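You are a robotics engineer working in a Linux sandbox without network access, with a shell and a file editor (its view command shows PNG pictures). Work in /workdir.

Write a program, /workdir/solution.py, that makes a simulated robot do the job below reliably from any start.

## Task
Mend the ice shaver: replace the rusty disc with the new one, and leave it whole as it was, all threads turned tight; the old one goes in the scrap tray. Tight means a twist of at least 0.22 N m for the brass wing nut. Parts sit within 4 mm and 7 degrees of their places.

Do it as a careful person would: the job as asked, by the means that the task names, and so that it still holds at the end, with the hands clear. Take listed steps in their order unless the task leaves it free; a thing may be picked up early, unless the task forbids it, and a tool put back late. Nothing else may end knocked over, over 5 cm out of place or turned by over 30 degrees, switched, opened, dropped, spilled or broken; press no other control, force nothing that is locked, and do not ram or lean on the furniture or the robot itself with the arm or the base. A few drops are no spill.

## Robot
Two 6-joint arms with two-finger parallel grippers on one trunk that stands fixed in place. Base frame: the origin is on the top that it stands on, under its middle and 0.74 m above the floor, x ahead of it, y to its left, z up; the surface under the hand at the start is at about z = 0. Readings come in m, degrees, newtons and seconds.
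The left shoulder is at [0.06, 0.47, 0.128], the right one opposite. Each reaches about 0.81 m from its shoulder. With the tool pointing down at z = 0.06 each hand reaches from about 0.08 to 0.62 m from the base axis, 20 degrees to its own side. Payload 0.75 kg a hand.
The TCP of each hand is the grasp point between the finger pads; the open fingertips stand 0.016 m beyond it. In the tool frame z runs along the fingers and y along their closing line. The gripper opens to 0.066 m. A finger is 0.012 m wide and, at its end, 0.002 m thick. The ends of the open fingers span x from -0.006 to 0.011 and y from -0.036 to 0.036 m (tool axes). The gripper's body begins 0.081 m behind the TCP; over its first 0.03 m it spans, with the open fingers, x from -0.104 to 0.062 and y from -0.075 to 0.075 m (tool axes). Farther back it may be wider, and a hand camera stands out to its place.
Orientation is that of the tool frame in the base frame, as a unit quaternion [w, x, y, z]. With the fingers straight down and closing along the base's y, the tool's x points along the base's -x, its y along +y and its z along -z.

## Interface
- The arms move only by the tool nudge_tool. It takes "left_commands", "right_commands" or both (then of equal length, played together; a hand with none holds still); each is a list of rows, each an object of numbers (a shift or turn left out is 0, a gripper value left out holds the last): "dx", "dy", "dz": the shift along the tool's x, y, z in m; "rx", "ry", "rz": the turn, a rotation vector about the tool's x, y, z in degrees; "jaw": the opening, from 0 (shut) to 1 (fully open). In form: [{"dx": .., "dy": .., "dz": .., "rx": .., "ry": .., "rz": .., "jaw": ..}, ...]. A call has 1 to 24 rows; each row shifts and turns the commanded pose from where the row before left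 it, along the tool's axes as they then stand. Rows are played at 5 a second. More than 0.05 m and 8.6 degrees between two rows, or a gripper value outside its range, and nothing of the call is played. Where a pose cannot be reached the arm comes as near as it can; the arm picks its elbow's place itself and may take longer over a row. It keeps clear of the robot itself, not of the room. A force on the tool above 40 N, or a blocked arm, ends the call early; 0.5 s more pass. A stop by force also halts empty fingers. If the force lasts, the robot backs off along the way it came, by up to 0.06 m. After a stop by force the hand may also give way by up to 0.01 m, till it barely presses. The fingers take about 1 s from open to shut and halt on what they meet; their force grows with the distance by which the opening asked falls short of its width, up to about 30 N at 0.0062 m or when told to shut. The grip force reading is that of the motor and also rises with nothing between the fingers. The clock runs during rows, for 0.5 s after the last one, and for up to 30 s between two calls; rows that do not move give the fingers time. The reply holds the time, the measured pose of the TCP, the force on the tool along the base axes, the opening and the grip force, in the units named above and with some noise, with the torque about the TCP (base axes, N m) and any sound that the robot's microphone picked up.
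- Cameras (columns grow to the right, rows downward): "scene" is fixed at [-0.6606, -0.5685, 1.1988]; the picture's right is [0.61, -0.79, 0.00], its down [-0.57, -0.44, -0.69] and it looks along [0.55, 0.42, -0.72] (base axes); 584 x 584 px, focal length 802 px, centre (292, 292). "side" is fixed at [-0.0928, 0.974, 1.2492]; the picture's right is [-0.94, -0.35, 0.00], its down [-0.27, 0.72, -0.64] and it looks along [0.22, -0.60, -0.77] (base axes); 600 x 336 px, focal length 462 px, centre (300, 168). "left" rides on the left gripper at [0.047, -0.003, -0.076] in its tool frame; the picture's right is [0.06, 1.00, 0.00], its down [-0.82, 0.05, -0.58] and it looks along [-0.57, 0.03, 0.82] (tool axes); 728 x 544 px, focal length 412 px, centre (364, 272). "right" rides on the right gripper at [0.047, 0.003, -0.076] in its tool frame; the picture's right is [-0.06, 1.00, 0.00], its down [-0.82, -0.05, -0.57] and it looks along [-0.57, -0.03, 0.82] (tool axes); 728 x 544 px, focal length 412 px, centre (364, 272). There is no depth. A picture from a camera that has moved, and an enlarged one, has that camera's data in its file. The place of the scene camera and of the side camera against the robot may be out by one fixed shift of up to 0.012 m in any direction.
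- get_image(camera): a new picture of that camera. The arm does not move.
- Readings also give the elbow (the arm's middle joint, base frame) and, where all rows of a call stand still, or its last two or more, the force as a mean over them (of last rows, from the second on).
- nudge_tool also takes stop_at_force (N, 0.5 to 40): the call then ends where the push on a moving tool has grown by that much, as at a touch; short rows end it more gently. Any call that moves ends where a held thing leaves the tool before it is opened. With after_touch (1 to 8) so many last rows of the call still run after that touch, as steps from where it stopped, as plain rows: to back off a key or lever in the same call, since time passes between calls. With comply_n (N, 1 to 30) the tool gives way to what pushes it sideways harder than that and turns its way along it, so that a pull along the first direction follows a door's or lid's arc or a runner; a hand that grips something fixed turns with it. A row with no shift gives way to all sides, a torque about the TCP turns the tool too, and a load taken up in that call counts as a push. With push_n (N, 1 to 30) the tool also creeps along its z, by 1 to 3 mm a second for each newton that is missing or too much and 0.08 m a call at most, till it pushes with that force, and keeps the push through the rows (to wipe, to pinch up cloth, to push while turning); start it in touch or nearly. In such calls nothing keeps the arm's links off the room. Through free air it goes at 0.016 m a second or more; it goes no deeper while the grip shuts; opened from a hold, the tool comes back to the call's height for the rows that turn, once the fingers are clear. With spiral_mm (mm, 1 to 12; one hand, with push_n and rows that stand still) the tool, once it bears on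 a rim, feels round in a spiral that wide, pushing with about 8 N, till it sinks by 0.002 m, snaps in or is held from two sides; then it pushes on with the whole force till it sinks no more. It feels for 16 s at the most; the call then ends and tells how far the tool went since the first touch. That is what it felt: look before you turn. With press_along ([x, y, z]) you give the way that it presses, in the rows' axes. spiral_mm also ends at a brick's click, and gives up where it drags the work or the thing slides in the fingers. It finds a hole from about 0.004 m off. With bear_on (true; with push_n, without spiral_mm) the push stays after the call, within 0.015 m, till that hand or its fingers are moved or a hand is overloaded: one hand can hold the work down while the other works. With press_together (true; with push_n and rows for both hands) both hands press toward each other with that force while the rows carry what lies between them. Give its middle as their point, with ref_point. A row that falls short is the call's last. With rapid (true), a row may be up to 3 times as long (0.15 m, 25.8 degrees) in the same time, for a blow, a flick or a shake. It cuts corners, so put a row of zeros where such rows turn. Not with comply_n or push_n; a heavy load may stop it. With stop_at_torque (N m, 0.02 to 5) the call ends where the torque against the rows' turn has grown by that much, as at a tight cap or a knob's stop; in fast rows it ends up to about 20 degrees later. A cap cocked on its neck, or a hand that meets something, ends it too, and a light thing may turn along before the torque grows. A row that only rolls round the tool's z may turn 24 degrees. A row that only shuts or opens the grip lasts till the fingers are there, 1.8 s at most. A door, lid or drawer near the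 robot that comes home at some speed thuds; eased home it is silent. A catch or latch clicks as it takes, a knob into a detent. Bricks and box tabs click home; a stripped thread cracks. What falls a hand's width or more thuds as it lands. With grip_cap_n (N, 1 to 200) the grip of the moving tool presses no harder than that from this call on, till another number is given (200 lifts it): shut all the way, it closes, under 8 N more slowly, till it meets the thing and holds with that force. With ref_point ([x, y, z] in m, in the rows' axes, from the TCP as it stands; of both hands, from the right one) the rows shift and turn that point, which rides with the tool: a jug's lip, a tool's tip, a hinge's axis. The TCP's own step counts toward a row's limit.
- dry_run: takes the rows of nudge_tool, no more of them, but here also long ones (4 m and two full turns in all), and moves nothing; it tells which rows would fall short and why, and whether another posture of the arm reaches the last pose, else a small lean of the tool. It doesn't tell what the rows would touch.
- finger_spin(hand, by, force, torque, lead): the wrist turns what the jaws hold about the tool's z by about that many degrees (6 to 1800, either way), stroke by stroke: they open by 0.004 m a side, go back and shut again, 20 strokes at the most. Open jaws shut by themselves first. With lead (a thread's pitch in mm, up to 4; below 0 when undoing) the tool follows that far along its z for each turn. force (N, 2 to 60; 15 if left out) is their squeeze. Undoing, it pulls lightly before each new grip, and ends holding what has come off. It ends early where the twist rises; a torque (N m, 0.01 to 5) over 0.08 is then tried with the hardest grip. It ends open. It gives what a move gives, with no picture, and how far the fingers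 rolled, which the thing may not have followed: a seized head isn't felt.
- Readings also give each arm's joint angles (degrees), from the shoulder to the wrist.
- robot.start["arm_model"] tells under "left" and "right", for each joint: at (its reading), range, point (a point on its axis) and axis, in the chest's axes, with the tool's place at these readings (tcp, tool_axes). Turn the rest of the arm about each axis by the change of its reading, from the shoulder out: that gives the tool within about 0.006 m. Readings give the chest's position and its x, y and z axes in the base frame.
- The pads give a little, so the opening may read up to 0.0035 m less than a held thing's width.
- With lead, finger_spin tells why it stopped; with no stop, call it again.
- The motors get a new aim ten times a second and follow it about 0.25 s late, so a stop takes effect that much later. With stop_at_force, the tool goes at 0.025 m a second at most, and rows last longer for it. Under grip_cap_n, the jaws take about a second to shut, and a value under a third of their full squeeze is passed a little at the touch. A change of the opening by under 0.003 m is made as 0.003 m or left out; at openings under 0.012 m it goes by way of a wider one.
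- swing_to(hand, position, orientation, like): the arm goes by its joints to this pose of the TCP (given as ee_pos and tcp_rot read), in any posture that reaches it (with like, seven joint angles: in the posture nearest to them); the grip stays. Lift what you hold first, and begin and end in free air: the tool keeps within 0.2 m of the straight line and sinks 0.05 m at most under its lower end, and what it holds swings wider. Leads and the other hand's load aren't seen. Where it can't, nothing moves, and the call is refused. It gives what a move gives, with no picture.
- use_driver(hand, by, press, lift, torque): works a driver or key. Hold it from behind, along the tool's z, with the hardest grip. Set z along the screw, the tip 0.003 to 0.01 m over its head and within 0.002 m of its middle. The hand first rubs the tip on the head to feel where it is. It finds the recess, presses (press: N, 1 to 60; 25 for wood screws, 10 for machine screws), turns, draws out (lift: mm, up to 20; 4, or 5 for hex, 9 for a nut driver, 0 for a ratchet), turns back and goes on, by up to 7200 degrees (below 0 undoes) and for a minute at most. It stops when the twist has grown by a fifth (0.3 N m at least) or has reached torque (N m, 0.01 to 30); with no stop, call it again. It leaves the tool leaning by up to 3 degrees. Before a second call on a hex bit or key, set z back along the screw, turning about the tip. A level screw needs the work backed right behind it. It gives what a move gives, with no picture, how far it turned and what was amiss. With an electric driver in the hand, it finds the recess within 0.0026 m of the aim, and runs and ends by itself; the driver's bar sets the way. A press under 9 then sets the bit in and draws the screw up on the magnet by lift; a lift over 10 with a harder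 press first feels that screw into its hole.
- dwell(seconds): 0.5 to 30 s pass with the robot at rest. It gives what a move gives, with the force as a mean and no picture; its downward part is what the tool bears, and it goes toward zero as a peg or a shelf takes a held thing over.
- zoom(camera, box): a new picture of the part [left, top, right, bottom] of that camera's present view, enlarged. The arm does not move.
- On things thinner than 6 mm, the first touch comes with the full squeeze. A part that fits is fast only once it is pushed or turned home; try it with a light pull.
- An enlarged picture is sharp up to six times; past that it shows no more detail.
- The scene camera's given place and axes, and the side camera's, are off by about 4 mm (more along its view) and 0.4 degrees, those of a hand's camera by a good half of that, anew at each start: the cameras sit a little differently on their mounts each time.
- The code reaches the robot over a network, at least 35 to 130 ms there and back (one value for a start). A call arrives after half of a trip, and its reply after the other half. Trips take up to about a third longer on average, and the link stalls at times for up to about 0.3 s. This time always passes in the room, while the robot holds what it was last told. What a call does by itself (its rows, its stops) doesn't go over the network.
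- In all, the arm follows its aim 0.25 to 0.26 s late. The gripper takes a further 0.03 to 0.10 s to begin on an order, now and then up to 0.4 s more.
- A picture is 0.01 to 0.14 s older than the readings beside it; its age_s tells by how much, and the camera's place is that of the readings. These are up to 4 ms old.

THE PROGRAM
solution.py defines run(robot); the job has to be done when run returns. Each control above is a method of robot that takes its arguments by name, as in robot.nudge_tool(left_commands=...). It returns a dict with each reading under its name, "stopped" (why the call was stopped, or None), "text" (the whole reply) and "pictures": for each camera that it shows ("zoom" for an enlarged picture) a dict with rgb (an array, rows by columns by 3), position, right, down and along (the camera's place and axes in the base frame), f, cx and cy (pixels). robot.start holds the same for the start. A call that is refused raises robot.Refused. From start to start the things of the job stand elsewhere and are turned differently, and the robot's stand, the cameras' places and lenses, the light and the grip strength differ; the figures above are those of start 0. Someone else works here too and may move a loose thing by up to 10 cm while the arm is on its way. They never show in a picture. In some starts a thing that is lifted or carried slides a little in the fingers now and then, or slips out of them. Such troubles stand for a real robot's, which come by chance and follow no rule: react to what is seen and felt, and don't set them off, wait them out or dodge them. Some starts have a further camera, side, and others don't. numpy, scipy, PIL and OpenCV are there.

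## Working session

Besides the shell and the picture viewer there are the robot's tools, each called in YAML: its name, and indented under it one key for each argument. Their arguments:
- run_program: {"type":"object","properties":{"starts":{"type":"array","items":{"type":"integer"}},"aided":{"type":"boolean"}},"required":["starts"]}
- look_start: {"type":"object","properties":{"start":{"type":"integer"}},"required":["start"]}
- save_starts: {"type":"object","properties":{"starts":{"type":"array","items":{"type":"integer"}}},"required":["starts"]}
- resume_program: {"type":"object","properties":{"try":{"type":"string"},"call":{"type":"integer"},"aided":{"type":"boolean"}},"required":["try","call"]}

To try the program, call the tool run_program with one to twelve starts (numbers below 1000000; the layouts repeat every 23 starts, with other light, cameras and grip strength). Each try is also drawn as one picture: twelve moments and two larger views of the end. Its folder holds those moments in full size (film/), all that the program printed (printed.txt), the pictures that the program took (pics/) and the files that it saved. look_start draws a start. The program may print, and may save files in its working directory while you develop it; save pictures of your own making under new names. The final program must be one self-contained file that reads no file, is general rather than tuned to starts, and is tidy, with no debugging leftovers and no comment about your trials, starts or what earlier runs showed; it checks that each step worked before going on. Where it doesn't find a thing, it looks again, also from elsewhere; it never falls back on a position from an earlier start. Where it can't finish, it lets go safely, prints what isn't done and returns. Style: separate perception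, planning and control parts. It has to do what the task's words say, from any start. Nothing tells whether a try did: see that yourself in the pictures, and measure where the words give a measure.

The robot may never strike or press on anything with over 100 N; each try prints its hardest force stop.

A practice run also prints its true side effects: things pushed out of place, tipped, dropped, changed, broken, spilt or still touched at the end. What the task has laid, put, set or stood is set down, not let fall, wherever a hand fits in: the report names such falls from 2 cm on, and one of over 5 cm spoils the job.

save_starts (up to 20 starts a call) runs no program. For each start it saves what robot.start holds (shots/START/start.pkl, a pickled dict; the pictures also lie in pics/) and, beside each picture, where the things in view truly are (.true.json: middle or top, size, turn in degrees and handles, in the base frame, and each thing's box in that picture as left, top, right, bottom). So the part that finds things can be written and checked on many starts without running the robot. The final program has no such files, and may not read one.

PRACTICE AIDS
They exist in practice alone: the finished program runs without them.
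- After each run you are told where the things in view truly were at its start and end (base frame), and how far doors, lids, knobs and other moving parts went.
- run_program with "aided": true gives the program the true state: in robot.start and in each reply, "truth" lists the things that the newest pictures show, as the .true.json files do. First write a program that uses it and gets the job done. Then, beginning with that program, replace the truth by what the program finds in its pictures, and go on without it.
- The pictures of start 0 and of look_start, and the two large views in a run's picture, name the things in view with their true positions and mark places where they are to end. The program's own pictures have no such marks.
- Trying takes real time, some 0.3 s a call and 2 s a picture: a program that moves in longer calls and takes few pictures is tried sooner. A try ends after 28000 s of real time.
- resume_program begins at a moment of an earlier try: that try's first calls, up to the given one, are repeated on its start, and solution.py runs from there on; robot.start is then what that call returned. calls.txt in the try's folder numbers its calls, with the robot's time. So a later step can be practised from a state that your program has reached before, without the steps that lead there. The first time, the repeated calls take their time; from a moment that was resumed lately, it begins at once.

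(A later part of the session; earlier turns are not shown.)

```bash
cd /workdir && cat src/45_bench.py
```

```text
CELL, CELLS = 4 * MM, 225
FLOOR = np.stack(np.meshgrid(*[np.arange(-CELLS, CELLS + 1) * CELL] * 2, 0.0, indexing="ij"), -1)[:, :, 0]


def cells(points):
    """Index into a map of the table."""
    index = np.clip(np.round(points[..., :2] / CELL).astype(int) + CELLS, 0, 2 * CELLS)
    return index[..., 0], index[..., 1]


def whole_shaver(frame):
    bodies = {name: Body(PARTS[name].solids, frame @ PARTS[name].home) for name in (OLD_DISC, *STACK)}
    return {SHAVER: Body(FRAME, frame), **bodies}


Load = namedtuple("Load", "name pose")


def hand_bodies(tool, width, load, side=None):
    """A hand and what it holds."""
    bodies = {(side, finger): Body(FINGERS[finger], tool @ pose((0, finger * width / 2, 0))) for finger in SIDES}
    bodies[side, "palm"] = Body(PALM, tool)
    if load:
        bodies[load.name] = Body(PARTS[load.name].solids, tool @ load.pose)
    return bodies


def over_shaver(frame):
    return height_of(frame) > 0.06 and norm(frame[:2, 3]) < 0.11


class Bench:
    """What is known of the table and the things on it, in the shaver's axes."""

    def __init__(self):
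        self.bodies = {MAST: Body(draw_mast(), pose())}
        self.unsure = {NEW_DISC, TRAY}
        self.bare = np.zeros(FLOOR.shape[:2], bool)

    def put(self, name, frame):
        self.bodies[name] = Body(PARTS[name].solids, frame)

    def pose(self, name):
        return self.bodies[name].pose

    def in_shaver(self, name):
        return name in self.bodies and over_shaver(self.pose(name))

    def in_tray(self, frame):
        return TRAY in self.bodies and (np.abs(apply(inverse(self.pose(TRAY)), position(frame))[:2]) < 0.035).all()

    def resting(self, name, frame, rest=None):
        """The pose of a thing at rest on what is under it: in the given way, or else in the nearest."""
        if rest is None:
            rest = max(PARTS[name].rests, key=lambda option: option[2, :3] @ frame[2, :3])
        height = TRAY_FLOOR if name != TRAY and self.in_tray(frame) else 0.0
        return pose([*frame[:2, 3], height], yaw=yaw_of(frame @ inverse(rest))) @ rest

    def note_ground(self, picture, known):
        """Record where a picture shows bare table."""
        pixels = picture.project(FLOOR)
        shown = picture.shows(pixels) & (picture.eye[2] > 0.5 * np.linalg.norm(FLOOR - picture.eye, axis=2))
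        columns, rows = np.round(pixels[shown]).astype(int).T
        self.bare[shown] = np.where(hidden_by(picture, known, rim=8)[rows, columns], self.bare[shown],
                                    picture.likeness(WOOD)[rows, columns] > 0.3)


class Eyes:
    """Takes pictures, and keeps the bench and the arms' calibration up to date with them."""

    RESTING = loose((0.01, 0.01, 2 * MM), (0.5, 0.5, 10))
    SEATED = loose((1.5 * MM, 1.5 * MM, 0.7 * MM), (0.7, 0.7, 3))
    HANDLED = loose(2 * MM, (2, 2, 6))

    def __init__(self, link, bench):
        self.link, self.bench = link, bench
        self.fixed = {name: Picture(data).camera for name, data in link.start["pictures"].items()
                      if name not in ("left", "right")}
        self.watcher = None

    def scene(self):
        scene = dict(self.bench.bodies)
        for arm in self.link.arms:
            scene.update(arm.bodies())
        return scene

    def overview(self):
        """New pictures of the fixed cameras."""
        return [Picture(self.link.picture(name), camera) for name, camera in self.fixed.items()]

    def note_ground(self, pictures):
        for picture in pictures:
            self.bench.note_ground(picture, self.scene().values())

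    @staticmethod
    def convincing(support, share=0.5):
        return support.share > share and support.count > 10

    def find_shaver(self, pictures):
        """Look for the shaver in the base frame; once it is found, change over to its axes."""
        searches = (ColourSearch(picture, self.scene().values()) for picture in pictures)
        for frame in (frame for search in searches
                      for frame in search.candidates(whole_shaver(pose()).values(), 180, np.array([0.2, 0, 0]), 0.55)):
            bodies = whole_shaver(frame)
            whole = Mover(position(frame), loose((0.02, 0.02, 0), (0, 0, 8)), bodies)
            cameras = [Mover(picture.eye, loose(8 * MM, 0.4), pictures=[picture]) for picture in pictures]
            support = overall(fit(pictures, {**self.scene(), **bodies}, list(bodies), [whole, *cameras], 10).values())
            if self.convincing(support):
                stand = inverse(whole.motion @ frame)
                self.fixed = {name: stand @ mover.motion @ camera
                              for (name, camera), mover in zip(self.fixed.items(), cameras)}
                self.bench.bodies = {MAST: Body(draw_mast(), stand), **whole_shaver(pose())}
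                for arm in self.link.arms:
                    arm.calibration.first_stand = stand
                return True
        return False

    def sight_fingers(self, arm):
        """Learn from the fingers where the camera sits on the hand."""
        picture, scene, calibration = arm.picture(), arm.bodies(), arm.calibration
        axes = np.kron(np.eye(2), arm.tool[:3, :3])
        freedom = np.linalg.cholesky(calibration.prior[calibration.MOUNT, calibration.MOUNT])
        camera = Mover(picture.eye, axes @ freedom, pictures=[picture])
        fingers = [(arm.side, side) for side in SIDES]
        if not self.convincing(overall(fit([picture], scene, fingers, [camera], 24).values())):
            return False
        calibration.set_mount(inverse(arm.tool) @ camera.motion @ picture.camera, axes.T @ camera.spread @ axes)
        return True

    def sight_shaver(self, arm):
        """Learn from the shaver where a hand truly is, though it may be far from where it is thought to be."""
        picture, own, scene = arm.picture(), arm.bodies(), self.scene()
        names = [SHAVER] + [name for name in PARTS if self.bench.in_shaver(name)]
        guesses = [np.eye(4)]
        if len(arm.calibration.sightings) < 4:
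            guesses.append(aim_at_red(picture, [scene[name] for name in names], own.values(), 150))
        results = []
        for shift in guesses:
            for freedom, reach in ((loose(0.015, 3), 16), (loose(0.005, 1), 8)):
                view = picture.seen_from(shift @ picture.camera)
                camera = Mover(view.eye, freedom, own, [view])
                hand = dict(zip(own, placed(shift, own.values())))
                support = fit([view], {**scene, **hand}, names, [camera], reach)[SHAVER]
                shift = camera.motion @ shift
            results.append((support, shift @ picture.camera, camera.spread))
        support, camera, spread = max(results, key=lambda result: result[0].share)
        seen = support.share > 0.6 and support.count > 60
        if seen:
            arm.calibration.learn(arm.joints, camera, spread)
        return seen

    def match(self, pictures, name, guesses, freedom, reach, bias=0.0):
        """The pose of a thing that fits the pictures best, and its support; earlier guesses get the benefit of a bias."""
        scene, results = self.scene(), []
        for guess in guesses:
            scene[name] = Body(PARTS[name].solids, guess)
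            mover = Mover(centre_of(scene[name]), freedom, [name])
            support = fit(pictures, scene, [name], [mover], reach)[name]
            results.append((mover.motion @ guess, support))
        return results[np.argmax([support.share - bias * rank for rank, (_, support) in enumerate(results)])]

    def spot(self, picture, name, centre, reach):
        """The pose of a thing that rests within reach of centre, or None."""
        part, found = PARTS[name], []
        search = ColourSearch(picture, [body for other, body in self.scene().items() if other not in (name, TRAY)])
        for rest, period in zip(part.rests, (part.period, 360)):
            guesses = search.candidates([Body(part.solids, pose())], period, centre, reach, rest)
            if guesses:
                frame, _ = self.match([picture], name, guesses, self.RESTING, 12, bias=0.08)
                frame = self.bench.resting(name, frame, rest)
                middle = centre_of(Body(part.solids, frame)) if period > part.period else position(frame)
                guesses = [motion(np.r_[0, 0, 0, 0, 0, yaw], middle) @ frame
                           for yaw in wrap(np.arange(0, period, 15), period)]
                found.append(self.match([picture], name, guesses, self.RESTING, 8))
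        found = [(frame, support) for frame, support in found if self.convincing(support, 0.62)]
        return max(found, key=lambda option: option[1].share)[0] if found else None

    def discover(self, pictures, name, centre):
        """Look for a thing that has not been seen yet."""
        for picture in pictures:
            frame = None if name in self.bench.bodies else self.spot(picture, name, centre, 0.6)
            if frame is not None:
                self.bench.put(name, frame)

    def locate(self, arm, name):
        """Measure a thing on the table from close by; False if the hand's camera does not show it."""
        picture, level = arm.picture(), self.bench.resting(name, self.bench.pose(name))
        frame, support = self.match([picture], name, [level], self.RESTING, 12)
        if name in self.bench.unsure or not self.convincing(support):
            frame = self.spot(picture, name, position(level), 0.13)
        if frame is None:
            self.bench.unsure.add(name)
        else:
            self.bench.unsure.discard(name)
            self.bench.put(name, frame)
        self.note_ground([picture])
        return frame is not None

    def play(self, name, scale=1):
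        """How far a handled part may be from where it is thought to be; fingers let it slide, but keep it centred."""
        for arm in self.link.arms:
            if arm.load and arm.load.name == name:
                freedom = loose(np.array([2 * scale, 0.6, 2 * scale]) * MM, (1, 2 * scale, 6 * scale))
                return np.kron(np.eye(2), arm.tool[:3, :3]) @ freedom
        return scale * self.HANDLED

    def rematch(self, pictures, name):
        """The pose of a part that may have slid or turned, or None."""
        guesses = [self.scene()[name].pose @ pose(yaw=yaw) for yaw in (0, -22, 22)]
        frame, _ = self.match(pictures, name, guesses, self.play(name, 3), 32)
        frame, support = self.match(pictures, name, [frame], self.play(name), 6)
        return frame if self.convincing(support, 0.58) else None

    def check_load(self, arm):
        """Measure how a part lies in the fingers; False if the picture does not tell."""
        picture, name = arm.picture(), arm.load.name
        frame, support = self.match([picture], name, [arm.carried], self.play(name), 12)
        if not self.convincing(support, 0.7):
            frame = self.rematch([picture], name)
        if frame is not None:
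            arm.take(name, frame)
            self.note_ground([picture])
        return frame is not None

    def measure(self, arm, name):
        """Measure a hand and the parts in and over the shaver, above all the named one, from two sides."""
        views = {arm: arm.picture()}
        if self.watcher:
            views[self.watcher] = self.watcher.picture(around=0.15 * UP, radius=0.115)
        scene = self.scene()
        parts = [other for other in PARTS if other in scene and over_shaver(scene[other].pose)]
        for reach in (10, 28):
            cameras = {hand: Mover(view.eye, loose(2 * MM, 0.3), hand.bodies(), [view]) for hand, view in views.items()}
            movers = {other: Mover(centre_of(scene[other]), self.play(name) if other == name else self.SEATED, [other])
                      for other in parts}
            supports = fit(list(views.values()), scene, [SHAVER, *parts], [*cameras.values(), *movers.values()], reach)
            if supports[SHAVER].share > 0.6:
                break
        if not self.convincing(supports[SHAVER]):
            raise Failure("the shaver is not seen")
        for hand, camera in cameras.items():
            views[hand] = views[hand].seen_from(camera.motion @ views[hand].camera)
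            hand.sighted(views[hand].camera, camera.spread)
        for other in parts:
            frame = moved(scene[other].pose, [m for m in (cameras[arm], movers[other]) if other in m.bodies])
            if other == name and not self.convincing(supports[name], 0.7):
                frame = self.rematch(list(views.values()), name)
            elif not self.convincing(supports[other]):
                frame = scene[other].pose
            if frame is None:
                raise Failure(f"the {name} is not seen at the shaver")
            if other in self.bench.bodies:
                self.bench.put(other, frame)
            else:
                arm.take(other, frame)
        return self.scene()[name].pose
```

```bash
cd /workdir && cat src/50_plan.py src/60_arm.py
```

```text
# =============================================================================
# Planning
# =============================================================================

class NoWay(Failure):
    """A hand cannot get to where it is wanted."""


def skin(bodies, step):
    """Points on the upper side and along the edges of bodies."""
    points = []
    for body in bodies:
        middle = centre_of(body)
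        eye = middle + 200 * UP
        rays = unit(grid(middle, norm((corners_of([body]).max(0) - middle)[:2]), step) - eye)
        hits = cast([body], eye, rays)
        points.append((eye + hits.distance[:, None] * rays)[hits.material != WOOD])
        points += [apply(body.pose, solid.edges(apply(inverse(body.pose), eye), step)[0]) for solid in body.solids]
    return np.vstack(points)


def footprint(name):
    """Points on the table under a part, in its own axes."""
    points = skin([Body(PARTS[name].solids, pose())], CELL) * [1, 1, 0]
    return np.unique(np.round(points / (2 * CELL)), axis=0) * 2 * CELL


def underside(width, load=None):
    """Points on the lower side of a hand and of what it holds, in the tool's axes."""
    points = skin(hand_bodies(pose(UP), width, load).values(), 8 * MM) - UP
    points = points[np.argsort(-points[:, 2])]
    return points[np.unique(np.round(points[:, :2] / (6 * MM)), axis=0, return_index=True)[1]]


@cache
def empty_underside(width):
    return underside(width)


def distance_map(free):
    """For each spot of the table, how far the nearest one is that is not free."""
    return cv2.distanceTransform(np.uint8(free), cv2.DIST_L2, 5) * CELL


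class Relief:
    """How high things stand over each spot of the table, with a margin round them."""

    def __init__(self, bodies):
        points = skin(bodies, CELL)
        heights = np.full(FLOOR.shape[:2], -1, np.float32)
        np.maximum.at(heights, cells(points), points[:, 2])
        self.heights = cv2.dilate(heights, cv2.getStructuringElement(cv2.MORPH_ELLIPSE, (5, 5)))

    def gap(self, points, floor=-1.0):
        """How far the points could sink before they met something."""
        return float((points[:, 2] - np.maximum(floor, self.heights[cells(points)])).min())


SLACK = 0.016  # the fingers open this much wider than a part
CLOSE = 0.03  # the last look at a part is from this height over the grip


def hovering(tool):
    """The pose from which a hand first looks at what it is going to grip."""
    return raised(tool, CLOSE) @ pose(-0.06 * UP)


class Planner:
    """Chooses routes, views, grips and places to lay things down."""

    HEADROOM = 0.025
    CRUISE = 0.10  # no loose part stands higher, wherever it may have been moved to
    REACH = 0.565

    def __init__(self, bench, arms):
        self.bench, self.arms = bench, arms
        self.shunned = []  # places where a part could not be laid down

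    def relief(self, arm, without=None):
        bodies = [body for name, body in self.bench.bodies.items() if name != without]
        bodies += [body for other in self.arms if other is not arm for body in other.bodies().values()]
        return Relief(bodies + [arm.bodies()[arm.side, "pedestal"]])

    def route(self, arm, goal):
        """Legs of joint angles that lead to a pose, clear over everything on the way."""
        relief, points = self.relief(arm), underside(arm.width, arm.load)
        start, end = arm.joints, arm.posture_for(goal)
        line = np.linspace(start, end, int(np.abs(end - start).max() / 3) + 3)
        tools = [arm.links(joints)[0] for joints in line]
        floor = self.CRUISE if norm((goal - arm.tool)[:2, 3]) > 0.06 or np.abs(end - start)[5] > 40 else 0.0
        options = []
        for bulge in (0, -0.05, 0.05, -0.1, 0.1):
            frames = [shifted(tool, bulge * np.sin(angle) * unit((position(tool) - arm.foot) * [1, 1, 0]))
                      for tool, angle in zip(tools, np.linspace(0, np.pi, len(tools)))]
            heights = np.array([height_of(frame) + max(0, self.HEADROOM - relief.gap(apply(frame, points), floor))
                                for frame in frames])
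            heights = np.maximum(heights, np.maximum(np.r_[heights[1:], 0], np.r_[0, heights[:-1]]))
            heights = np.minimum(np.maximum.accumulate(heights), np.maximum.accumulate(heights[::-1])[::-1])
            frames = [raised(frame, height - height_of(frame)) for frame, height in zip(frames, heights)]
            path = [arm.joints_for(frame, joints) for frame, joints in zip(frames, line)]
            reached = [arm.links(joints)[0] for joints in path]
            if min(relief.gap(apply(tool, points)) for tool in reached) > 0.4 * self.HEADROOM:
                lean = max(norm(difference(frame, tool)[3:]) for frame, tool in zip(frames, reached))
                options.append((lean, path))
                if lean < 3:
                    break
        if not options or min(lean for lean, _ in options) > 20:
            raise NoWay("no clear way for the hand")
        _, path = min(options, key=lambda option: option[0])
        legs = [arm.path_between(start, path[0]), path, arm.path_between(path[-1], end)]
        return [leg for leg, before in zip(legs, (start, path[0], path[-1])) if np.abs(leg - before).max() > 0.3]

    @staticmethod
    def fits(arm, tools, relief, points, clearance):
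        """Whether a hand can get to each of some poses, and has room there."""
        if any(relief.gap(apply(tool, points), floor=-clearance) < clearance for tool in tools):
            return False
        for tool in tools:
            joints = arm.posture_for(tool)
            reached, pivots, _ = arm.links(joints)
            if norm(WEIGHTS * difference(tool, reached)) > 1.5 or abs(joints[5]) > 166:
                return False
            limbs = np.vstack([np.linspace(pivots[2], pivots[4], 30), apply(tool, -0.15 * UP)])
            if relief.gap(limbs, floor=0) < 0.05:
                return False
        return True

    def first_grip(self, arm, frame, some, relief, clearance):
        """The first of some grips for which a hand has room at a part in a pose, or None."""
        for grip in some:
            tool = frame @ grip.pose
            if self.fits(arm, (tool, hovering(tool)), relief, empty_underside(grip.width + SLACK), clearance):
                return grip
        return None

    def grip_for(self, arm, name):
        """The best grip on a part where it is."""
        part, frame = PARTS[name], self.bench.pose(name)
        if self.bench.in_shaver(name):
            best = np.mean(STROKE) if name in NUTS else HEADING
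            return min(part.grips, key=lambda grip: abs(wrap(heading_of(frame @ grip.pose) - best)))
        relief, frame = self.relief(arm, without=name), self.bench.resting(name, frame)
        for some, clearance in product(([*part.grips, *part.righting], part.spares), (8 * MM, 0)):
            grip = self.first_grip(arm, frame, some, relief, clearance)
            if grip:
                return grip
        raise NoWay(f"no room to grip the {name}")

    def view_of(self, arm, name):
        """A pose from which a hand's camera shows a part on the table: over its grip, if there is one."""
        with suppress(NoWay):
            return hovering(self.bench.pose(name) @ self.grip_for(arm, name).pose)
        middle, relief = centre_of(self.bench.bodies[name]), self.relief(arm)
        others = [body for other, body in self.bench.bodies.items() if other != name]
        for height, heading in product((0.1, 0.2), range(-180, 180, 30)):
            tool = pose(middle, down(heading)) @ pose((0.7 * height, 0, -height))
            eye = position(tool @ arm.calibration.mount)
            in_sight = cast(others, eye, unit(middle - eye)[None]).distance[0] > norm(middle - eye)
            if in_sight and self.fits(arm, [tool], relief, empty_underside(OPENING), 0.02):
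                return tool
        raise NoWay(f"no way to look at the {name}")

    def seat_for(self, arm):
        """Of the poses in which the held part is at home, the one that suits the hand best."""
        part = PARTS[arm.load.name]
        seats = [part.home @ pose(yaw=yaw) for yaw in range(0, 360, min(part.period, 180))]
        return min(seats, key=lambda seat: abs(wrap(heading_of(seat @ inverse(arm.load.pose)) - HEADING)))

    def meeting(self, name, seat):
        """A part's seat, moved to where its loose mate now stands."""
        mate = self.bench.bodies[PARTS[name].mate]
        top = apply(mate.pose, corners_of([Body(mate.solids, pose())])[:, 2].max() * UP)
        return pose(top * [1, 1, 0], yaw=wrap(yaw_of(mate.pose), 90) if name == WHEEL else 0) @ seat

    def room(self, name, relief):
        """For each spot of the table, how far it is from the nearest one that has to stay free."""
        free = self.bench.bare & (relief.heights < 0)
        berth = 0.045 * (corners_of([Body(PARTS[name].solids, pose())])[:, 2].max() > 0.06)
        taken = [(place, 0.03) for place in self.shunned]
        if name in STACK:
            taken.append((self.arms[1].foot, self.REACH + (0.04 if name in NUTS else 0.09)))
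        if name != NEW_DISC and NEW_DISC in self.bench.bodies:
            taken.append((position(self.bench.pose(NEW_DISC)), 0.06 + berth))
        for centre, radius in taken:
            free &= np.linalg.norm(FLOOR - centre, axis=2) > radius
        return distance_map(free)

    def effort(self, arm, hands, spots, relief):
        """What speaks against each spot: a long way, a stretched or cramped arm, and tall things near a low part."""
        stretch = np.max([np.linalg.norm(spots - hand.foot, axis=1) for hand in hands], axis=0)
        effort = np.linalg.norm(spots[:, :2] - arm.carried[:2, 3], axis=1)
        effort += 4 * np.maximum(0, stretch - 0.42) + 4 * np.maximum(0, 0.23 - stretch)
        if arm.load.name in (BAR, *NUTS):
            effort += 3 * np.maximum(0, 0.13 - distance_map(relief.heights < 0.06)[cells(spots)])
        return np.where(stretch < self.REACH, effort, np.inf)

    def places(self, arm, taker, relief, stance):
        """The free places for the held part in a stance, the best first."""
        room, under = self.room(arm.load.name, relief), footprint(arm.load.name)
        spots = grid(arm.foot, self.REACH, 3 * CELL)
        spots = spots[room[cells(spots)] > 0.015]
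        effort, options = self.effort(arm, (arm, taker), spots, relief), []
        for angle in range(-180, 180, 30):
            turned = pose(yaw=HEADING + angle - heading_of(stance @ inverse(arm.load.pose)))
            margin = room[cells(spots[:, None] + apply(turned, under))].min(1)
            costs = effort + 8 * np.maximum(0, 0.02 - margin) + 0.0004 * abs(angle)
            keep = (margin > 0) & np.isfinite(costs)
            options += [(cost, spot, turned) for cost, spot in zip(costs[keep], spots[keep])]
        return (shifted(turned, spot) @ stance for _, spot, turned in sorted(options, key=lambda option: option[0]))

    def parking(self, arm, taker):
        """A pose on the table for the held part, from where the taker can pick it up, or None."""
        part, grip = PARTS[arm.load.name], inverse(arm.load.pose)
        relief, points = self.relief(arm), empty_underside(round(arm.width, 3) + SLACK)
        for stance in part.stances:
            if apply(stance @ grip, points[points[:, 2] < -0.04])[:, 2].min() < 0:
                continue
            for place in self.places(arm, taker, relief, stance):
                tools = [raised(place, height) @ grip for height in (5 * MM, 0.05)]
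                rest = self.bench.resting(arm.load.name, place)
                if self.fits(arm, tools, relief, points, 0.02) and self.first_grip(
                        taker, rest, [*part.grips, *part.righting], relief, 0.012):
                    return place
        return None

    def still_free(self, name, place):
        """Whether the latest pictures leave room for a part at a place."""
        return self.bench.bare[cells(apply(place, footprint(name)))].mean() > 0.97

    def lookouts(self, arm):
        """Poses high over the table, from which a hand's camera sees what the arm can reach."""
        inward = -np.sign(arm.chain.points[0, 1])
        for bearing, glance in product((70, 25, -20, -65, -110), (0, 60)):
            spot = arm.foot + turn(inward * bearing * UP) @ [0.22, 0, 0.33]
            yield pose(spot, down(inward * (bearing + glance)))


# =============================================================================
# Control
# =============================================================================

ROW = ("dx", "dy", "dz", "rx", "ry", "rz")


class Link:
    """Passes calls on to the robot, and each new reading to both arms."""

    def __init__(self, robot):
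        self.robot, self.start = robot, robot.start
        self.arms = [Arm(self, side) for side in ("left", "right")]

    def nudge(self, side, rows, **options):
        """Play rows; returns why they were stopped, or None."""
        try:
            reply = self.robot.nudge_tool(**{f"{side}_commands": rows}, **options)
        except self.robot.Refused as refusal:
            raise Failure(f"a move was refused: {refusal}") from refusal
        for arm in self.arms:
            arm.read(reply)
        return reply["stopped"] or ("out of reach" if "out of reach" in reply["text"] else None)

    def picture(self, camera, box=None):
        if box is None:
            return self.robot.get_image(camera=camera)["pictures"][camera]
        return self.robot.zoom(camera=camera, box=[float(value) for value in box])["pictures"]["zoom"]


class Stopped(Failure):
    """The robot ended a move early."""


class Arm:
    """Moves one hand to true poses, making up for the joints' sag and friction.

    A joint stays put until its command leaves a dead band.  The arm keeps track of
    the middle and the half width of each band, and commands to its edge to move.
    """

    def __init__(self, link, side):
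        self.link, self.side = link, side
        self.chain = Chain(link.start["arm_model"][side], np.array(link.start["chest position"]))
        self.read(link.start)
        self.aim = self.joints
        mount = inverse(self.chain.tool(self.joints)) @ Picture(link.start["pictures"][side]).camera
        self.calibration = Calibration(self.chain, mount)
        self.anchor = np.eye(4)  # what the last sighting adds to the calibration, near where it was made
        self.middle, self.trend = np.zeros(6), np.zeros(6)
        self.band = np.array([0.16, 0.55, 0.36, 0.13, 0.2, 0.15])
        self.load, self.shut = None, False

    def read(self, reply):
        """Take in a reply; the pose that it gives sharpens its rounded joint angles."""
        w, x, y, z = reply[f"{self.side}_tcp_rot"]
        reading = pose(reply[f"{self.side}_ee_pos"], Rotation.from_quat([x, y, z, w]).as_matrix())
        joints = np.array(reply[f"{self.side}_joint angles"])[Chain.JOINTS]
        tool, points, axes = self.chain.links(joints)
        matrix = WEIGHTS[:, None] * twists(points, axes, position(tool))
        miss = WEIGHTS * difference(reading, tool)
        self.joints = joints + np.linalg.solve(matrix.T @ matrix + np.eye(6), matrix.T @ miss)
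        self.width = reply[f"{self.side}_grip_width"]
        self.support = reply[f"{self.side}_force"][2]
        self.twist = -reading[:3, 2] @ reply[f"{self.side}_wrist_torque"]

    def links(self, joints):
        tool, points, axes = self.calibration.links(joints)
        return self.anchor @ tool, apply(self.anchor, points), axes @ self.anchor[:3, :3].T

    @property
    def tool(self):
        return self.anchor @ self.calibration.tool(self.joints)

    @property
    def foot(self):
        return apply(self.calibration.stand, self.chain.points[0] * [1, 1, 0])

    @property
    def carried(self):
        """The pose of the held part."""
        return self.tool @ self.load.pose

    @property
    def empty(self):
        """Whether the jaws have shut on nothing."""
        return self.width < 0.8 * MM

    def take(self, name, frame):
        """Note where a held part is; the fingers square the spindle's flats better than a picture shows them."""
        if name == SPINDLE:
            frame = frame @ pose(yaw=wrap(heading_of(self.tool) - yaw_of(frame), 90))
        self.load = Load(name, inverse(self.tool) @ frame)

    def bodies(self):
        tool, points, _ = self.links(self.joints)
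        limbs = draw_limbs([points[1], points[2], points[4], apply(tool, [0, 0, -0.14])])
        bodies = hand_bodies(tool, self.width, self.load, self.side)
        return {**bodies, (self.side, "limbs"): Body(limbs, pose()),
                (self.side, "pedestal"): Body(PEDESTAL, pose(self.foot, self.calibration.stand[:3, :3]))}

    def sighted(self, camera, spread):
        """Take in where the hand's camera was found to be."""
        self.calibration.learn(self.joints, camera, spread)
        self.anchor = camera @ inverse(self.calibration.camera(self.joints))

    def picture(self, around=None, radius=None):
        """A picture of the hand's camera, enlarged on a ball round a point if one is given."""
        whole = Picture(self.link.start["pictures"][self.side], self.tool @ self.calibration.mount)
        if around is None:
            return Picture(self.link.picture(self.side), whole.camera)
        half = np.clip(whole.focal * radius / norm(around - whole.eye) / whole.size[1], 0.09, 0.5) * whole.size
        middle = np.clip(whole.project(around), half, whole.size - half)
        return Picture(self.link.picture(self.side, np.r_[middle - half, middle + half]), whole.camera)

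    def joints_for(self, goal, near):
        return solve_joints(self.links, goal, near, self.chain.limits)

    def posture_for(self, goal):
        """The joint angles for a pose anywhere, with the elbow up and the wrist's roll inside its range."""
        x, y, _ = (position(goal) - self.foot) @ self.calibration.stand[:3, :3]
        waist = -np.degrees(np.arctan2(y, x))
        joints = np.array([waist, 0, 90, 0, 90, heading_of(inverse(self.calibration.stand) @ goal) + waist])
        joints = solve_joints(self.links, goal, joints, self.chain.limits + np.outer([-1, 1], [0, 0, 0, 0, 0, 360]))
        return self.joints_for(goal, np.r_[joints[:5], wrap(joints[5])])

    def path_between(self, start, end, step=0.03):
        """Joint angles that move the tool along a straight line."""
        first, last = (position(self.links(joints)[0]) for joints in (start, end))
        count = int(max(norm(last - first) / step, np.abs(end - start).max() / 6.5)) + 1
        line = zip(np.linspace(first, last, count + 1)[1:-1], np.linspace(start, end, count + 1)[1:-1])
        return np.array([self.joints_for(pose(spot, self.links(joints)[0][:3, :3]), joints) for spot, joints in line] + [end])

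    def send(self, rows, aims, **options):
        """Play rows that lead to the given commands of the joints."""
        for first in range(0, len(rows), 24):
            stopped = self.link.nudge(self.side, rows[first:first + 24], **options)
            if stopped:
                self.aim, self.middle = self.joints, np.zeros(6)
                raise Stopped(stopped)
            self.aim = aims[:first + 24][-1]

    def play(self, aims, jaw=None):
        """Command a series of joint angles, in rows that the robot accepts, and then perhaps the jaws."""
        series = [self.aim]
        for aim in aims:
            step = difference(self.chain.tool(aim), self.chain.tool(series[-1]))
            count = int(max(norm(step[:3]) / 0.04, norm(step[3:]) / 7.5)) + 1
            series += list(np.linspace(series[-1], aim, count + 1)[1:])
        poses = [self.chain.tool(joints) for joints in series]
        steps = [inverse(before) @ after for before, after in zip(poses, poses[1:])]
        rows = [dict(zip(ROW, [*position(step).tolist(), *turn_vector(step[:3, :3]).tolist()])) for step in steps]
        self.send(rows + ([] if jaw is None else [{"jaw": jaw}]), series[1:])

    def follow(self, path, free=True):
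        """Go along a path of joint angles; in free air, learn from where the joints come to rest."""
        before = self.joints
        steps = np.diff(np.vstack([before, path]), axis=0)
        trends = np.sign(steps) * (np.abs(steps) * len(path) > 0.05)
        aims = list(path + self.middle + trends * self.band)
        if len(path) > 1:
            aims.insert(0, before + self.middle + trends[0] * self.band)
        self.play(aims)
        trend = trends[-1]
        if free:
            lag = np.clip(path[-1] - self.joints, -2, 2) * (trend != 0)
            if np.abs(path[-1] - before).max() > 3:
                self.middle = self.middle + 0.85 * lag
            else:
                turned_back = trend * self.trend < 0
                self.band = np.clip(self.band + 0.2 * turned_back * trend * lag, 0.05, 1.2)
                self.middle = self.middle + np.where(turned_back, 0.35, 0.6) * lag
        self.trend = np.where(trend != 0, trend, self.trend)

    def move(self, goal, step=0.03, free=True):
        """Go straight to a pose nearby."""
        self.follow(self.path_between(self.joints, self.joints_for(goal, self.joints), step), free)

    def settle(self, goal, across=0.6 * MM, along=1.0 * MM):
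        """Correct the pose until it is within the given distances across and along the vertical."""
        for _ in range(10):
            miss = difference(goal, self.tool)
            if norm(miss[:2]) < across and abs(miss[2]) < along and norm(miss[3:]) < 0.7:
                return
            lean = miss[3:] * min(1, 0.25 / (norm(miss[3:]) + 1e-9))
            self.move(motion(np.r_[0, 0, 0, -lean], position(goal)) @ goal, step=0.01)
        if norm(difference(goal, self.tool)[:3]) > 3 * MM:
            raise Failure("the hand does not come to rest where it should")

    def feel_to(self, goal, step):
        """Go straight up or down to a pose in short steps; False where something is in the way."""
        rise = height_of(goal) - height_of(self.tool)
        count, stall = int(abs(rise) / step) + 1, 0.0
        for left in np.linspace(rise, 0, count + 1)[1:]:
            before = height_of(self.tool)
            self.move(raised(goal, -left), free=False)
            shortfall = 1 - (height_of(self.tool) - before) * count / rise
            stall = stall + shortfall * abs(rise) / count if shortfall > 0.4 else 0.0
            push = self.support if rise < 0 else -self.support - 8
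            if push > 14 or stall > (3 * MM if push > 6.5 else 8 * MM):
                return False
        return True

    def roll(self, angle, **options):
        """Turn the hand about its fingers, anticlockwise as seen from above."""
        count = int(abs(angle) / 22.6) + 1
        aims = np.linspace(self.aim, self.aim + [0, 0, 0, 0, 0, angle], count + 1)[1:]
        self.send([{"rz": float(-angle / count)}] * count, aims, **options)
        self.trend[5] = np.sign(angle)

    def relax(self):
        """Stop pushing: command the middle of each dead band."""
        self.play([self.joints + self.middle])

    def jaws(self, width):
        """Stop pushing, and open or shut the fingers."""
        self.shut = width == 0
        self.play([self.joints + self.middle], jaw=float(np.clip(width / OPENING, 0, 1)))

    def steady_twist(self):
        """The torque against a clockwise turn, as the mean of a few readings."""
        readings = [self.twist]
        for _ in range(3):
            self.send([{}], [self.aim])
            readings.append(self.twist)
        return float(np.mean(readings))
```

```bash
cd /workdir && cat src/70_worker.py src/80_job.py
```

```text
class Worker:
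    """The handling of parts: each skill looks before it acts, and checks what it did."""

    MARGIN = 5.5 * MM  # a part is lined up this far above what it has to meet
    FEELERS = np.array([(0, 0, 0), (0, 0, 0), (0, 1, 0), (0, -1, 0), (1, 0, 0), (-1, 0, 0)]) * 0.8 * MM

    def __init__(self, bench, eyes, planner):
        self.bench, self.eyes, self.planner = bench, eyes, planner

    def travel(self, arm, goal):
        if norm((goal - arm.tool)[:2, 3]) > 0.1:
            arm.anchor = np.eye(4)
        for leg in self.planner.route(arm, goal):
            arm.follow(leg)
        if arm.load and arm.empty:
            raise Failure(f"the {arm.load.name} has slipped out")

    def visits(self, arm, goals):
        """Pause at each of the poses to which there is a clear way."""
        for goal in goals:
            try:
                self.travel(arm, goal)
            except NoWay:
                continue
            yield

    def tour(self, arm):
        """Pause where the hand is, and then at the lookouts."""
        yield
        yield from self.visits(arm, self.planner.lookouts(arm))

    def leads(self, arm, name):
        """Pause each time the bench has a likely place for a thing; keep the first if none proves right."""
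        known = [self.bench.pose(name)] if name in self.bench.bodies else []
        tried = []
        if known:
            yield
        areas = [(position(frame), 0.15) for frame in known] + [(arm.foot, 0.6)]
        for _ in self.tour(arm):
            for (centre, reach), picture in product(areas, [arm.picture(), *self.eyes.overview()]):
                frame = self.eyes.spot(picture, name, centre, reach)
                if frame is not None and all(norm(position(frame) - place) > 0.02 for place in tried):
                    tried.append(position(frame))
                    self.bench.put(name, frame)
                    self.bench.unsure.add(name)
                    yield
                    self.bench.bodies.pop(name)
                    for frame in known:
                        self.bench.put(name, frame)

    def find(self, arm, name, view):
        """Measure a thing on the table from the pose that view() gives; search for it if it is not there."""
        for _ in self.leads(arm, name):
            try:
                self.travel(arm, view())
            except NoWay:
                if name not in self.bench.unsure:
                    raise
                continue
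            if self.eyes.locate(arm, name):
                return
        raise Failure(f"the {name} is not to be found")

    def look(self, arm, name):
        """Measure a part that is at rest; one that slipped and is not in the shaver counts as lost."""
        if not self.bench.in_shaver(name):
            if not self.eyes.locate(arm, name):
                raise Failure(f"the {name} is not where it was")
            return
        try:
            self.eyes.measure(arm, name)
        except Failure:
            if name in self.bench.unsure:
                del self.bench.bodies[name]
            raise
        self.bench.unsure.discard(name)

    def hover(self, arm, name):
        """Find a part on the table and stop over it."""
        self.find(arm, name, partial(self.planner.view_of, arm, name))

    def straddle(self, arm, name):
        """Bring the open fingers round a part; returns the grip."""
        if not self.bench.in_shaver(name):
            self.hover(arm, name)
        grip = self.planner.grip_for(arm, name)
        for _ in range(4):
            arm.jaws(grip.width + SLACK)
            self.travel(arm, raised(self.bench.pose(name) @ grip.pose, CLOSE))
            self.look(arm, name)
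            grip = self.planner.grip_for(arm, name)
            goal = self.bench.pose(name) @ grip.pose
            miss = difference(raised(goal, CLOSE), arm.tool)
            if norm(miss[:2]) < 0.01 and norm(miss[3:]) < 12:
                arm.settle(raised(goal, CLOSE - 4 * MM), across=1.2 * MM, along=2 * MM)
                if not arm.feel_to(raised(goal, 2 * MM), 8 * MM):
                    raise Failure(f"the fingers met something at the {name}")
                arm.settle(goal)
                return grip
        raise Failure(f"the {name} does not stay in its place")

    @staticmethod
    def close_on(arm, name, grip):
        arm.jaws(0)
        if arm.empty or abs(arm.width - grip.width) > 4 * MM:
            raise Failure(f"the fingers did not close on the {name} as they should")

    def lift(self, arm, name):
        """Lift the gripped part clear, and see how it lies in the fingers."""
        in_shaver = self.bench.in_shaver(name)
        arm.take(name, self.bench.bodies.pop(name).pose)
        if in_shaver:
            rise = height_of(PARTS[name].home) + PARTS[name].entry + 0.012 - height_of(arm.carried)
            try:
                arm.move(raised(arm.tool, rise), step=3 * MM)
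            except Stopped:
                if not arm.empty:
                    self.release(arm)
                raise
            self.eyes.measure(arm, name)
        else:
            arm.move(raised(arm.tool, 0.05), step=0.012)
            if not self.eyes.check_load(arm):
                raise Failure(f"the {name} is not seen in the fingers")

    def pick(self, arm, name):
        """Get a new grip on a part, wherever it is; returns that grip."""
        if arm.load:
            self.park(arm)
        grip = self.straddle(arm, name)
        self.close_on(arm, name, grip)
        self.lift(arm, name)
        return grip

    def fetch(self, arm, name):
        """Get a grip with which a part can be fitted; stand it up or lay it elsewhere first if need be."""
        for _ in range(4):
            grip = self.pick(arm, name)
            if any(grip is proper for proper in PARTS[name].grips):
                return
        raise Failure(f"no proper grip on the {name}")

    def release(self, arm):
        """Let go of a part that has come to rest, and draw the hand up."""
        self.bench.put(arm.load.name, arm.carried)
        arm.load = None
        arm.jaws(arm.width + SLACK)
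        arm.move(raised(arm.tool, 0.045), step=0.009)

    def lay_down(self, arm, place, doubt=0.0):
        """Lower the held part, which may hang lower than is thought by doubt, till it touches down; let go."""
        name = arm.load.name

        def tool(height):
            return raised(place, height) @ inverse(arm.load.pose)

        arm.move(tool(0.012 + doubt), step=0.012)
        arm.settle(tool(0.008 + doubt), across=2 * MM, along=2 * MM)
        touched = not arm.feel_to(tool(-0.016), 2.5 * MM)
        if not touched or height_of(arm.carried) > height_of(place) + 5 * MM + doubt:
            raise Failure(f"the {name} did not touch down where it should")
        self.release(arm)
        if not self.eyes.locate(arm, name):
            self.hover(arm, name)

    def park(self, arm, taker=None):
        """Lay the held part on a free spot of the table, within reach of the hand that will take it next."""
        for _ in self.tour(arm):
            doubt = 0.0 if self.eyes.check_load(arm) else 0.05
            place = self.planner.parking(arm, taker or arm)
            if place is not None:
                self.planner.shunned.append(position(place))
                self.travel(arm, raised(place, 0.05 + doubt) @ inverse(arm.load.pose))
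                doubt = 0.0 if self.eyes.check_load(arm) else 0.04
                if self.planner.still_free(arm.load.name, place):
                    self.lay_down(arm, place, doubt)
                    self.planner.shunned.pop()
                    return
        raise Failure(f"no room on the table for the {arm.load.name}")

    def line_up(self, arm, tool):
        """Bring the held part exactly to the pose of the tool that tool() gives for its grip."""
        name = arm.load.name
        arm.settle(tool())
        self.eyes.measure(arm, name)
        offset, tilt = norm(arm.load.pose[:2, 3]), 180 - tilt_of(arm.load.pose)
        if tilt > 12 or name in NUTS and (offset > 1.8 * MM or tilt > 4):
            raise Failure(f"the {name} lies askew in the fingers")
        arm.settle(tool(), across=0.4 * MM)

    def lower_in(self, arm, seat, top, bottom):
        """Line the held part up at one height over a seat, and ease it down to another."""
        name = arm.load.name

        def tool(height, feeler):
            return shifted(raised(seat, height), feeler) @ inverse(arm.load.pose)

        for feeler in self.FEELERS:
            self.line_up(arm, partial(tool, top, feeler))
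            arm.feel_to(tool(bottom or -8 * MM, feeler), 2 * MM)
            arm.relax()
            height = height_of(self.eyes.measure(arm, name)) - height_of(seat)
            if height < bottom + (3 * MM if bottom else 1.5 * MM):
                return
            arm.move(raised(arm.tool, top - height), step=5 * MM, free=False)
        raise Failure(f"the {name} does not go in")

    def insert(self, arm):
        """Put the held part in its place in the shaver."""
        name = arm.load.name
        part, seat = PARTS[name], self.planner.seat_for(arm)
        self.travel(arm, raised(seat, part.entry + 0.02) @ inverse(arm.load.pose))
        self.eyes.measure(arm, name)
        if part.mate:
            self.lower_in(arm, self.planner.meeting(name, seat), part.entry + self.MARGIN, part.gate)
        self.lower_in(arm, seat, part.gate or part.entry + self.MARGIN, 0)
        self.release(arm)
        self.eyes.measure(arm, name)

    def back_off(self, arm):
        """Stop pushing, take note of a part that has slipped out, and draw the hand up."""
        arm.relax()
        if arm.load and arm.empty:
            name, frame = arm.load.name, arm.carried
            arm.load = None
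            self.bench.put(name, PARTS[name].home if over_shaver(frame) else self.bench.resting(name, frame))
            self.bench.unsure.add(name)
        if arm.shut and not arm.load:
            arm.jaws(arm.width + SLACK)
        if height_of(arm.tool) < (0.25 if over_shaver(arm.tool) else 0.09):
            arm.feel_to(raised(arm.tool, 0.04), 0.01)

    def let_go(self, arm):
        """As a last resort, lower the held part onto whatever is under it."""
        arm.feel_to(raised(arm.tool, -height_of(arm.tool)), 3 * MM)
        self.release(arm)


class NutDriver:
    """Turns the wing nuts, half a turn at a stroke."""

    UNDO, DO_UP = 1, -1
    PLAY = 22  # a nut lags by this much, until its wings bear on the fingers
    SPREAD = 0.053  # the fingers open this far to pass the wings
    PAD = 2.5 * MM  # the middle of the pads lies this far off the axis of the wrist
    SNUG, TIGHT = 0.13, 0.37  # N m; well above the 0.22 asked for, as the reading is rough

    def __init__(self, worker, arm):
        self.worker, self.arm = worker, arm
        self.bench, self.eyes = worker.bench, worker.eyes

    @property
    def heading(self):
        """The hand's heading, without a jump near the strokes."""
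        return np.mean(STROKE) + wrap(heading_of(self.arm.tool) - np.mean(STROKE))

    def rise(self, name):
        """How far a nut stands above its seat."""
        return height_of(self.bench.pose(name)) - height_of(PARTS[name].home)

    @staticmethod
    def on_stud(name, rise, heading):
        """The pose of the tool on a nut."""
        return raised(PARTS[name].home, rise) @ pose(yaw=heading - HEADING) @ PARTS[name].grips[0].pose

    def close_on(self, name):
        self.worker.close_on(self.arm, name, PARTS[name].grips[0])

    def turn(self, name, angle, **options):
        """Turn the gripped nut, and keep track of where that takes it."""
        start = self.heading
        try:
            self.arm.roll(angle, **options)
        finally:
            rise = max(0.0, self.rise(name) + PITCH * (self.heading - start) / 360)
            yaw = self.heading - HEADING - np.sign(angle) * self.PLAY
            self.bench.put(name, raised(PARTS[name].home, rise) @ pose(yaw=yaw))

    def wind_back(self, name, way, look, slack=3, offset=0.0):
        """Open the fingers and bring them to where a stroke begins, with some slack before the wings bear."""
        arm = self.arm

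        def start(near):
            return near + wrap(yaw_of(self.bench.pose(name)) + HEADING + way * (self.PLAY - slack) - near, 180)

        arm.jaws(self.SPREAD)
        arm.roll(start(np.mean(STROKE) - 30 * way) - self.heading)
        if look:
            self.eyes.measure(arm, name)
        arm.settle(self.on_stud(name, self.rise(name), start(self.heading)) @ pose((-offset, 0, 0)))

    def yields(self):
        """Whether the gripped nut follows a light pull."""
        arm = self.arm
        arm.relax()
        start = arm.tool
        for pull in np.arange(2, 11, 1.5) * MM:
            arm.move(raised(start, pull), free=False)
            if arm.support < -11:
                return False
            if height_of(arm.tool) > height_of(start) + 2 * MM:
                return True
        return False

    def unscrew(self, name):
        """Take a nut off its stud; it stays in the fingers."""
        self.worker.straddle(self.arm, name)
        for stroke in range(24):
            self.close_on(name)
            self.turn(name, STROKE[1] - self.heading)
            held = inverse(self.arm.tool) @ self.bench.pose(name)
            if self.rise(name) > PARTS[name].entry - 1.5 * MM and self.yields():
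                self.bench.put(name, self.arm.tool @ held)
                return self.worker.lift(self.arm, name)
            self.wind_back(name, self.UNDO, look=stroke % 4 == 0)
        raise Failure(f"the {name} does not come off")

    def start_thread(self):
        """Set the held nut on its stud and turn it until the thread has caught."""
        arm, name = self.arm, self.arm.load.name
        entry = PARTS[name].entry

        def tool(rise, feeler):
            upright = self.on_stud(name, rise, STROKE[1])
            return shifted(upright, position(raised(PARTS[name].home, rise) - upright @ arm.load.pose) + feeler)

        self.worker.travel(arm, tool(entry + 0.02, 0))
        self.eyes.measure(arm, name)
        for feeler in self.worker.FEELERS:
            self.worker.line_up(arm, partial(tool, entry + self.worker.MARGIN, feeler))
            arm.feel_to(tool(entry - 0.01, feeler), 1.5 * MM)
            arm.roll(STROKE[0] - STROKE[1], stop_at_torque=0.2)
            frame = arm.carried
            if not self.yields():
                self.bench.put(name, frame)
                arm.load = None
                return
            arm.move(raised(arm.tool, 6 * MM))
            arm.roll(STROKE[1] - STROKE[0])
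        raise Failure(f"the thread of the {name} does not catch")

    def fast_stroke(self, name):
        """One stroke while the nut runs free; False if it met resistance."""
        self.close_on(name)
        try:
            self.turn(name, STROKE[0] - self.heading, stop_at_torque=0.2)
        except Stopped:
            return False
        return True

    def slow_stroke(self, name, end, wanted):
        """Turn in small steps, to a heading at the most; True once the twist is the wanted one."""
        arm = self.arm
        arm.roll(6)
        arm.roll(-6)
        idle = arm.steady_twist()
        self.close_on(name)
        start = position(arm.tool)
        while self.heading > end and norm(position(arm.tool) - start) < 3 * MM:
            self.turn(name, -4 if arm.twist - idle > 0.08 else -9)
            if arm.twist - idle > wanted and arm.steady_twist() - idle > wanted:
                return True
        return False

    def run_down(self, name):
        """With the fingers round a nut on its stud, turn it until it is snug."""
        free = True
        for stroke in range(24):
            self.wind_back(name, self.DO_UP, look=stroke % 4 == 0 or self.rise(name) < 1.5 * PITCH)
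            if free and self.rise(name) > 0.9 * PITCH:
                free = self.fast_stroke(name)
            elif self.slow_stroke(name, STROKE[0], self.SNUG):
                return
        raise Failure(f"the {name} does not run down")

    def tighten(self, name):
        """Turn a snug nut tight, with its body in the middle of the pads, and let go."""
        arm = self.arm
        for share in (1, 1, 0.9, 0.8, 0.75):
            self.wind_back(name, self.DO_UP, look=True, slack=10, offset=self.PAD)
            if self.slow_stroke(name, self.heading - 55, share * self.TIGHT):
                arm.take(name, self.bench.bodies.pop(name).pose)
                self.worker.release(arm)
                return self.eyes.measure(arm, name)
        raise Failure(f"the {name} does not get tight")


# =============================================================================
# The job
# =============================================================================

def views(*rows):
    return [pose(row[:3], down(*row[3:])) for row in rows]


# Poses from which each hand sees the shaver: x, y, z, heading and lean.
VIEWS = {"left": views((0.03, 0.13, 0.31, -80, 0), (0.10, 0.06, 0.28, -130, 0), (-0.03, 0.10, 0.29, -40, 0),
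                       (0.12, 0.0, 0.27, -180, 0), (0.03, 0.17, 0.20, -100, 10), (0.0, 0.04, 0.29, -90, 0)),
         "right": views((0.16, -0.25, 0.27, 90, 0), (0.10, -0.18, 0.26, 115, 10), (0.12, -0.24, 0.15, 100, 35),
                        (0.17, -0.15, 0.16, 135, 35))}
WATCH, = views((0.16, -0.30, 0.25, 118, 30))


class Job:
    """The steps of the job.  Each can be begun again from whatever state a failure has left."""

    TRIES = 5

    def __init__(self, robot):
        self.link, self.bench = Link(robot), Bench()
        self.left, self.right = self.link.arms
        self.eyes, self.planner = Eyes(self.link, self.bench), Planner(self.bench, self.link.arms)
        self.worker = Worker(self.bench, self.eyes, self.planner)
        self.driver = NutDriver(self.worker, self.left)

    def steps(self):
        steps = [("find the shaver", self.find_shaver), ("calibrate the hands", self.calibrate),
                 ("look over the table", self.survey)]
        steps += [(f"take off the {name}", partial(self.take_off, name)) for name in (*reversed(STACK), OLD_DISC)]
        steps += [(f"put the {OLD_DISC} in the {TRAY}", self.scrap)]
        steps += [(f"fit the {name}", partial(self.fasten if name in NUTS else self.put_on, name))
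                  for name in (NEW_DISC, *STACK)]
        return steps + [("check the shaver", self.check)]

    def find_shaver(self):
        for _ in self.worker.tour(self.left):
            pictures = self.eyes.overview()
            if self.eyes.find_shaver(pictures):
                pictures = self.eyes.overview()
                self.eyes.discover(pictures, LEAFLET, np.array([0.3, 0.2, 0]))
                self.eyes.discover(pictures, TRAY, self.right.foot)
                return
        raise Failure("the shaver is not to be found")

    def calibrate(self):
        self.worker.travel(self.right, WATCH)
        for arm in self.left, self.right:
            self.worker.travel(arm, VIEWS[arm.side][0])
            for width in (0.03, OPENING):
                arm.jaws(width)
                self.eyes.sight_fingers(arm)
            self.eyes.sight_shaver(arm)
            for _ in self.worker.visits(arm, VIEWS[arm.side][1:]):
                self.eyes.sight_shaver(arm)
            if len(arm.calibration.sightings) < 3:
                raise Failure(f"the {arm.side} hand does not see the shaver")
            self.worker.travel(arm, WATCH if arm is self.right else VIEWS[arm.side][0])

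    def watch(self):
        """Have the right hand's camera watch the shaver."""
        if not self.eyes.watcher:
            self.worker.travel(self.right, WATCH)
            self.right.jaws(OPENING)
            if self.eyes.sight_shaver(self.right):
                self.eyes.watcher = self.right

    def survey(self):
        """Find the new disc, and where the table is free."""
        self.eyes.note_ground(self.eyes.overview())
        for _ in self.worker.tour(self.left):
            picture = self.left.picture()
            for name in LEAFLET, NEW_DISC:
                self.eyes.discover([picture], name, self.left.foot)
            self.eyes.note_ground([picture])
        if NEW_DISC not in self.bench.bodies:
            raise Failure(f"the {NEW_DISC} is not to be found")

    def take_off(self, name):
        self.watch()
        if self.bench.in_shaver(name) and name in NUTS:
            self.driver.unscrew(name)
        elif self.bench.in_shaver(name):
            self.worker.pick(self.left, name)
        elif not self.left.load:
            self.worker.hover(self.left, name)
        if self.left.load:
            self.worker.park(self.left, taker=self.right if name == OLD_DISC else None)

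    def fetch_old_disc(self):
        """Have the right hand take the old disc; the left lays it nearer if need be."""
        try:
            self.worker.pick(self.right, OLD_DISC)
        except NoWay:
            self.worker.travel(self.right, WATCH)
            self.worker.pick(self.left, OLD_DISC)
            self.worker.park(self.left, taker=self.right)
            raise

    def scrap(self):
        arm, worker, bench = self.right, self.worker, self.bench

        def binned():
            return OLD_DISC in bench.bodies and bench.in_tray(bench.pose(OLD_DISC))

        def over_tray(height):
            places = [raised(bench.resting(TRAY, bench.pose(TRAY)), height) @ pose(yaw=yaw) for yaw in (0, 180)]
            return min(places, key=lambda place: abs(arm.posture_for(place @ inverse(arm.load.pose))[5]))

        self.eyes.watcher = None
        worker.travel(self.left, next(self.planner.lookouts(self.left)))
        if not arm.load:
            worker.find(arm, TRAY, lambda: pose(position(bench.pose(TRAY)) + [0, -0.05, 0.16], down(90)))
            if binned() and self.eyes.locate(arm, OLD_DISC) and binned():
                return
            self.fetch_old_disc()
        worker.find(arm, TRAY, lambda: over_tray(0.045) @ inverse(arm.load.pose))
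        self.eyes.check_load(arm)
        arm.settle(over_tray(0.035) @ inverse(arm.load.pose), across=2 * MM, along=3 * MM)
        worker.lay_down(arm, over_tray(TRAY_FLOOR))
        if not binned():
            raise Failure(f"the {OLD_DISC} does not lie in the {TRAY}")

    def seated(self, name):
        """Whether a part, as last measured, is at home in the shaver."""
        if not self.bench.in_shaver(name):
            return False
        part, frame = PARTS[name], self.bench.pose(name)
        miss = difference(frame, part.home)
        askew = name not in NUTS and abs(wrap(yaw_of(frame), min(part.period, 90))) > 6 and name != DRUM
        return norm(miss[:2]) < 3.3 * MM and abs(miss[2]) < 1.5 * MM and tilt_of(frame) < 4 and not askew

    def put_on(self, name):
        self.watch()
        self.worker.fetch(self.left, name)
        self.worker.insert(self.left)
        if not self.seated(name):
            raise Failure(f"the {name} does not sit right")

    def fasten(self, name):
        self.watch()
        if self.bench.in_shaver(name):
            self.worker.straddle(self.left, name)
        else:
            self.worker.fetch(self.left, name)
            self.driver.start_thread()
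        self.driver.run_down(name)
        self.driver.tighten(name)
        if not self.seated(name):
            self.driver.unscrew(name)
            raise Failure(f"the {name} jammed before it was down")

    def check(self):
        self.worker.travel(self.left, VIEWS["left"][0])
        self.eyes.measure(self.left, WHEEL)
        amiss = [name for name in (NEW_DISC, *STACK) if not self.seated(name)]
        if amiss:
            raise Failure(f"out of place: {', '.join(amiss)}")

    def back_off(self):
        """After a failure: stop pushing, take note of a lost part, and draw the working hands up."""
        for arm in self.link.arms:
            if arm is not self.eyes.watcher:
                self.worker.back_off(arm)

    def attempt(self, step, afresh=False):
        for _ in range(self.TRIES):
            try:
                if afresh:
                    self.back_off()
                step()
                return True
            except Failure as failure:
                print(f"    {failure}")
                afresh = True
        return False

    def give_up(self):
        """Lay down whatever the hands hold, and draw them clear."""
        for arm in self.link.arms:
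            for way in self.worker.park, self.worker.let_go:
                self.attempt(lambda: arm.load and way(arm), afresh=True)

    def do(self):
        steps = self.steps()
        for index, (title, step) in enumerate(steps):
            print(title)
            if not self.attempt(step):
                self.give_up()
                print("Not done: " + "; ".join(title for title, _ in steps[index:]))
                return
        print("Done.")


def run(robot):
    Job(robot).do()
```

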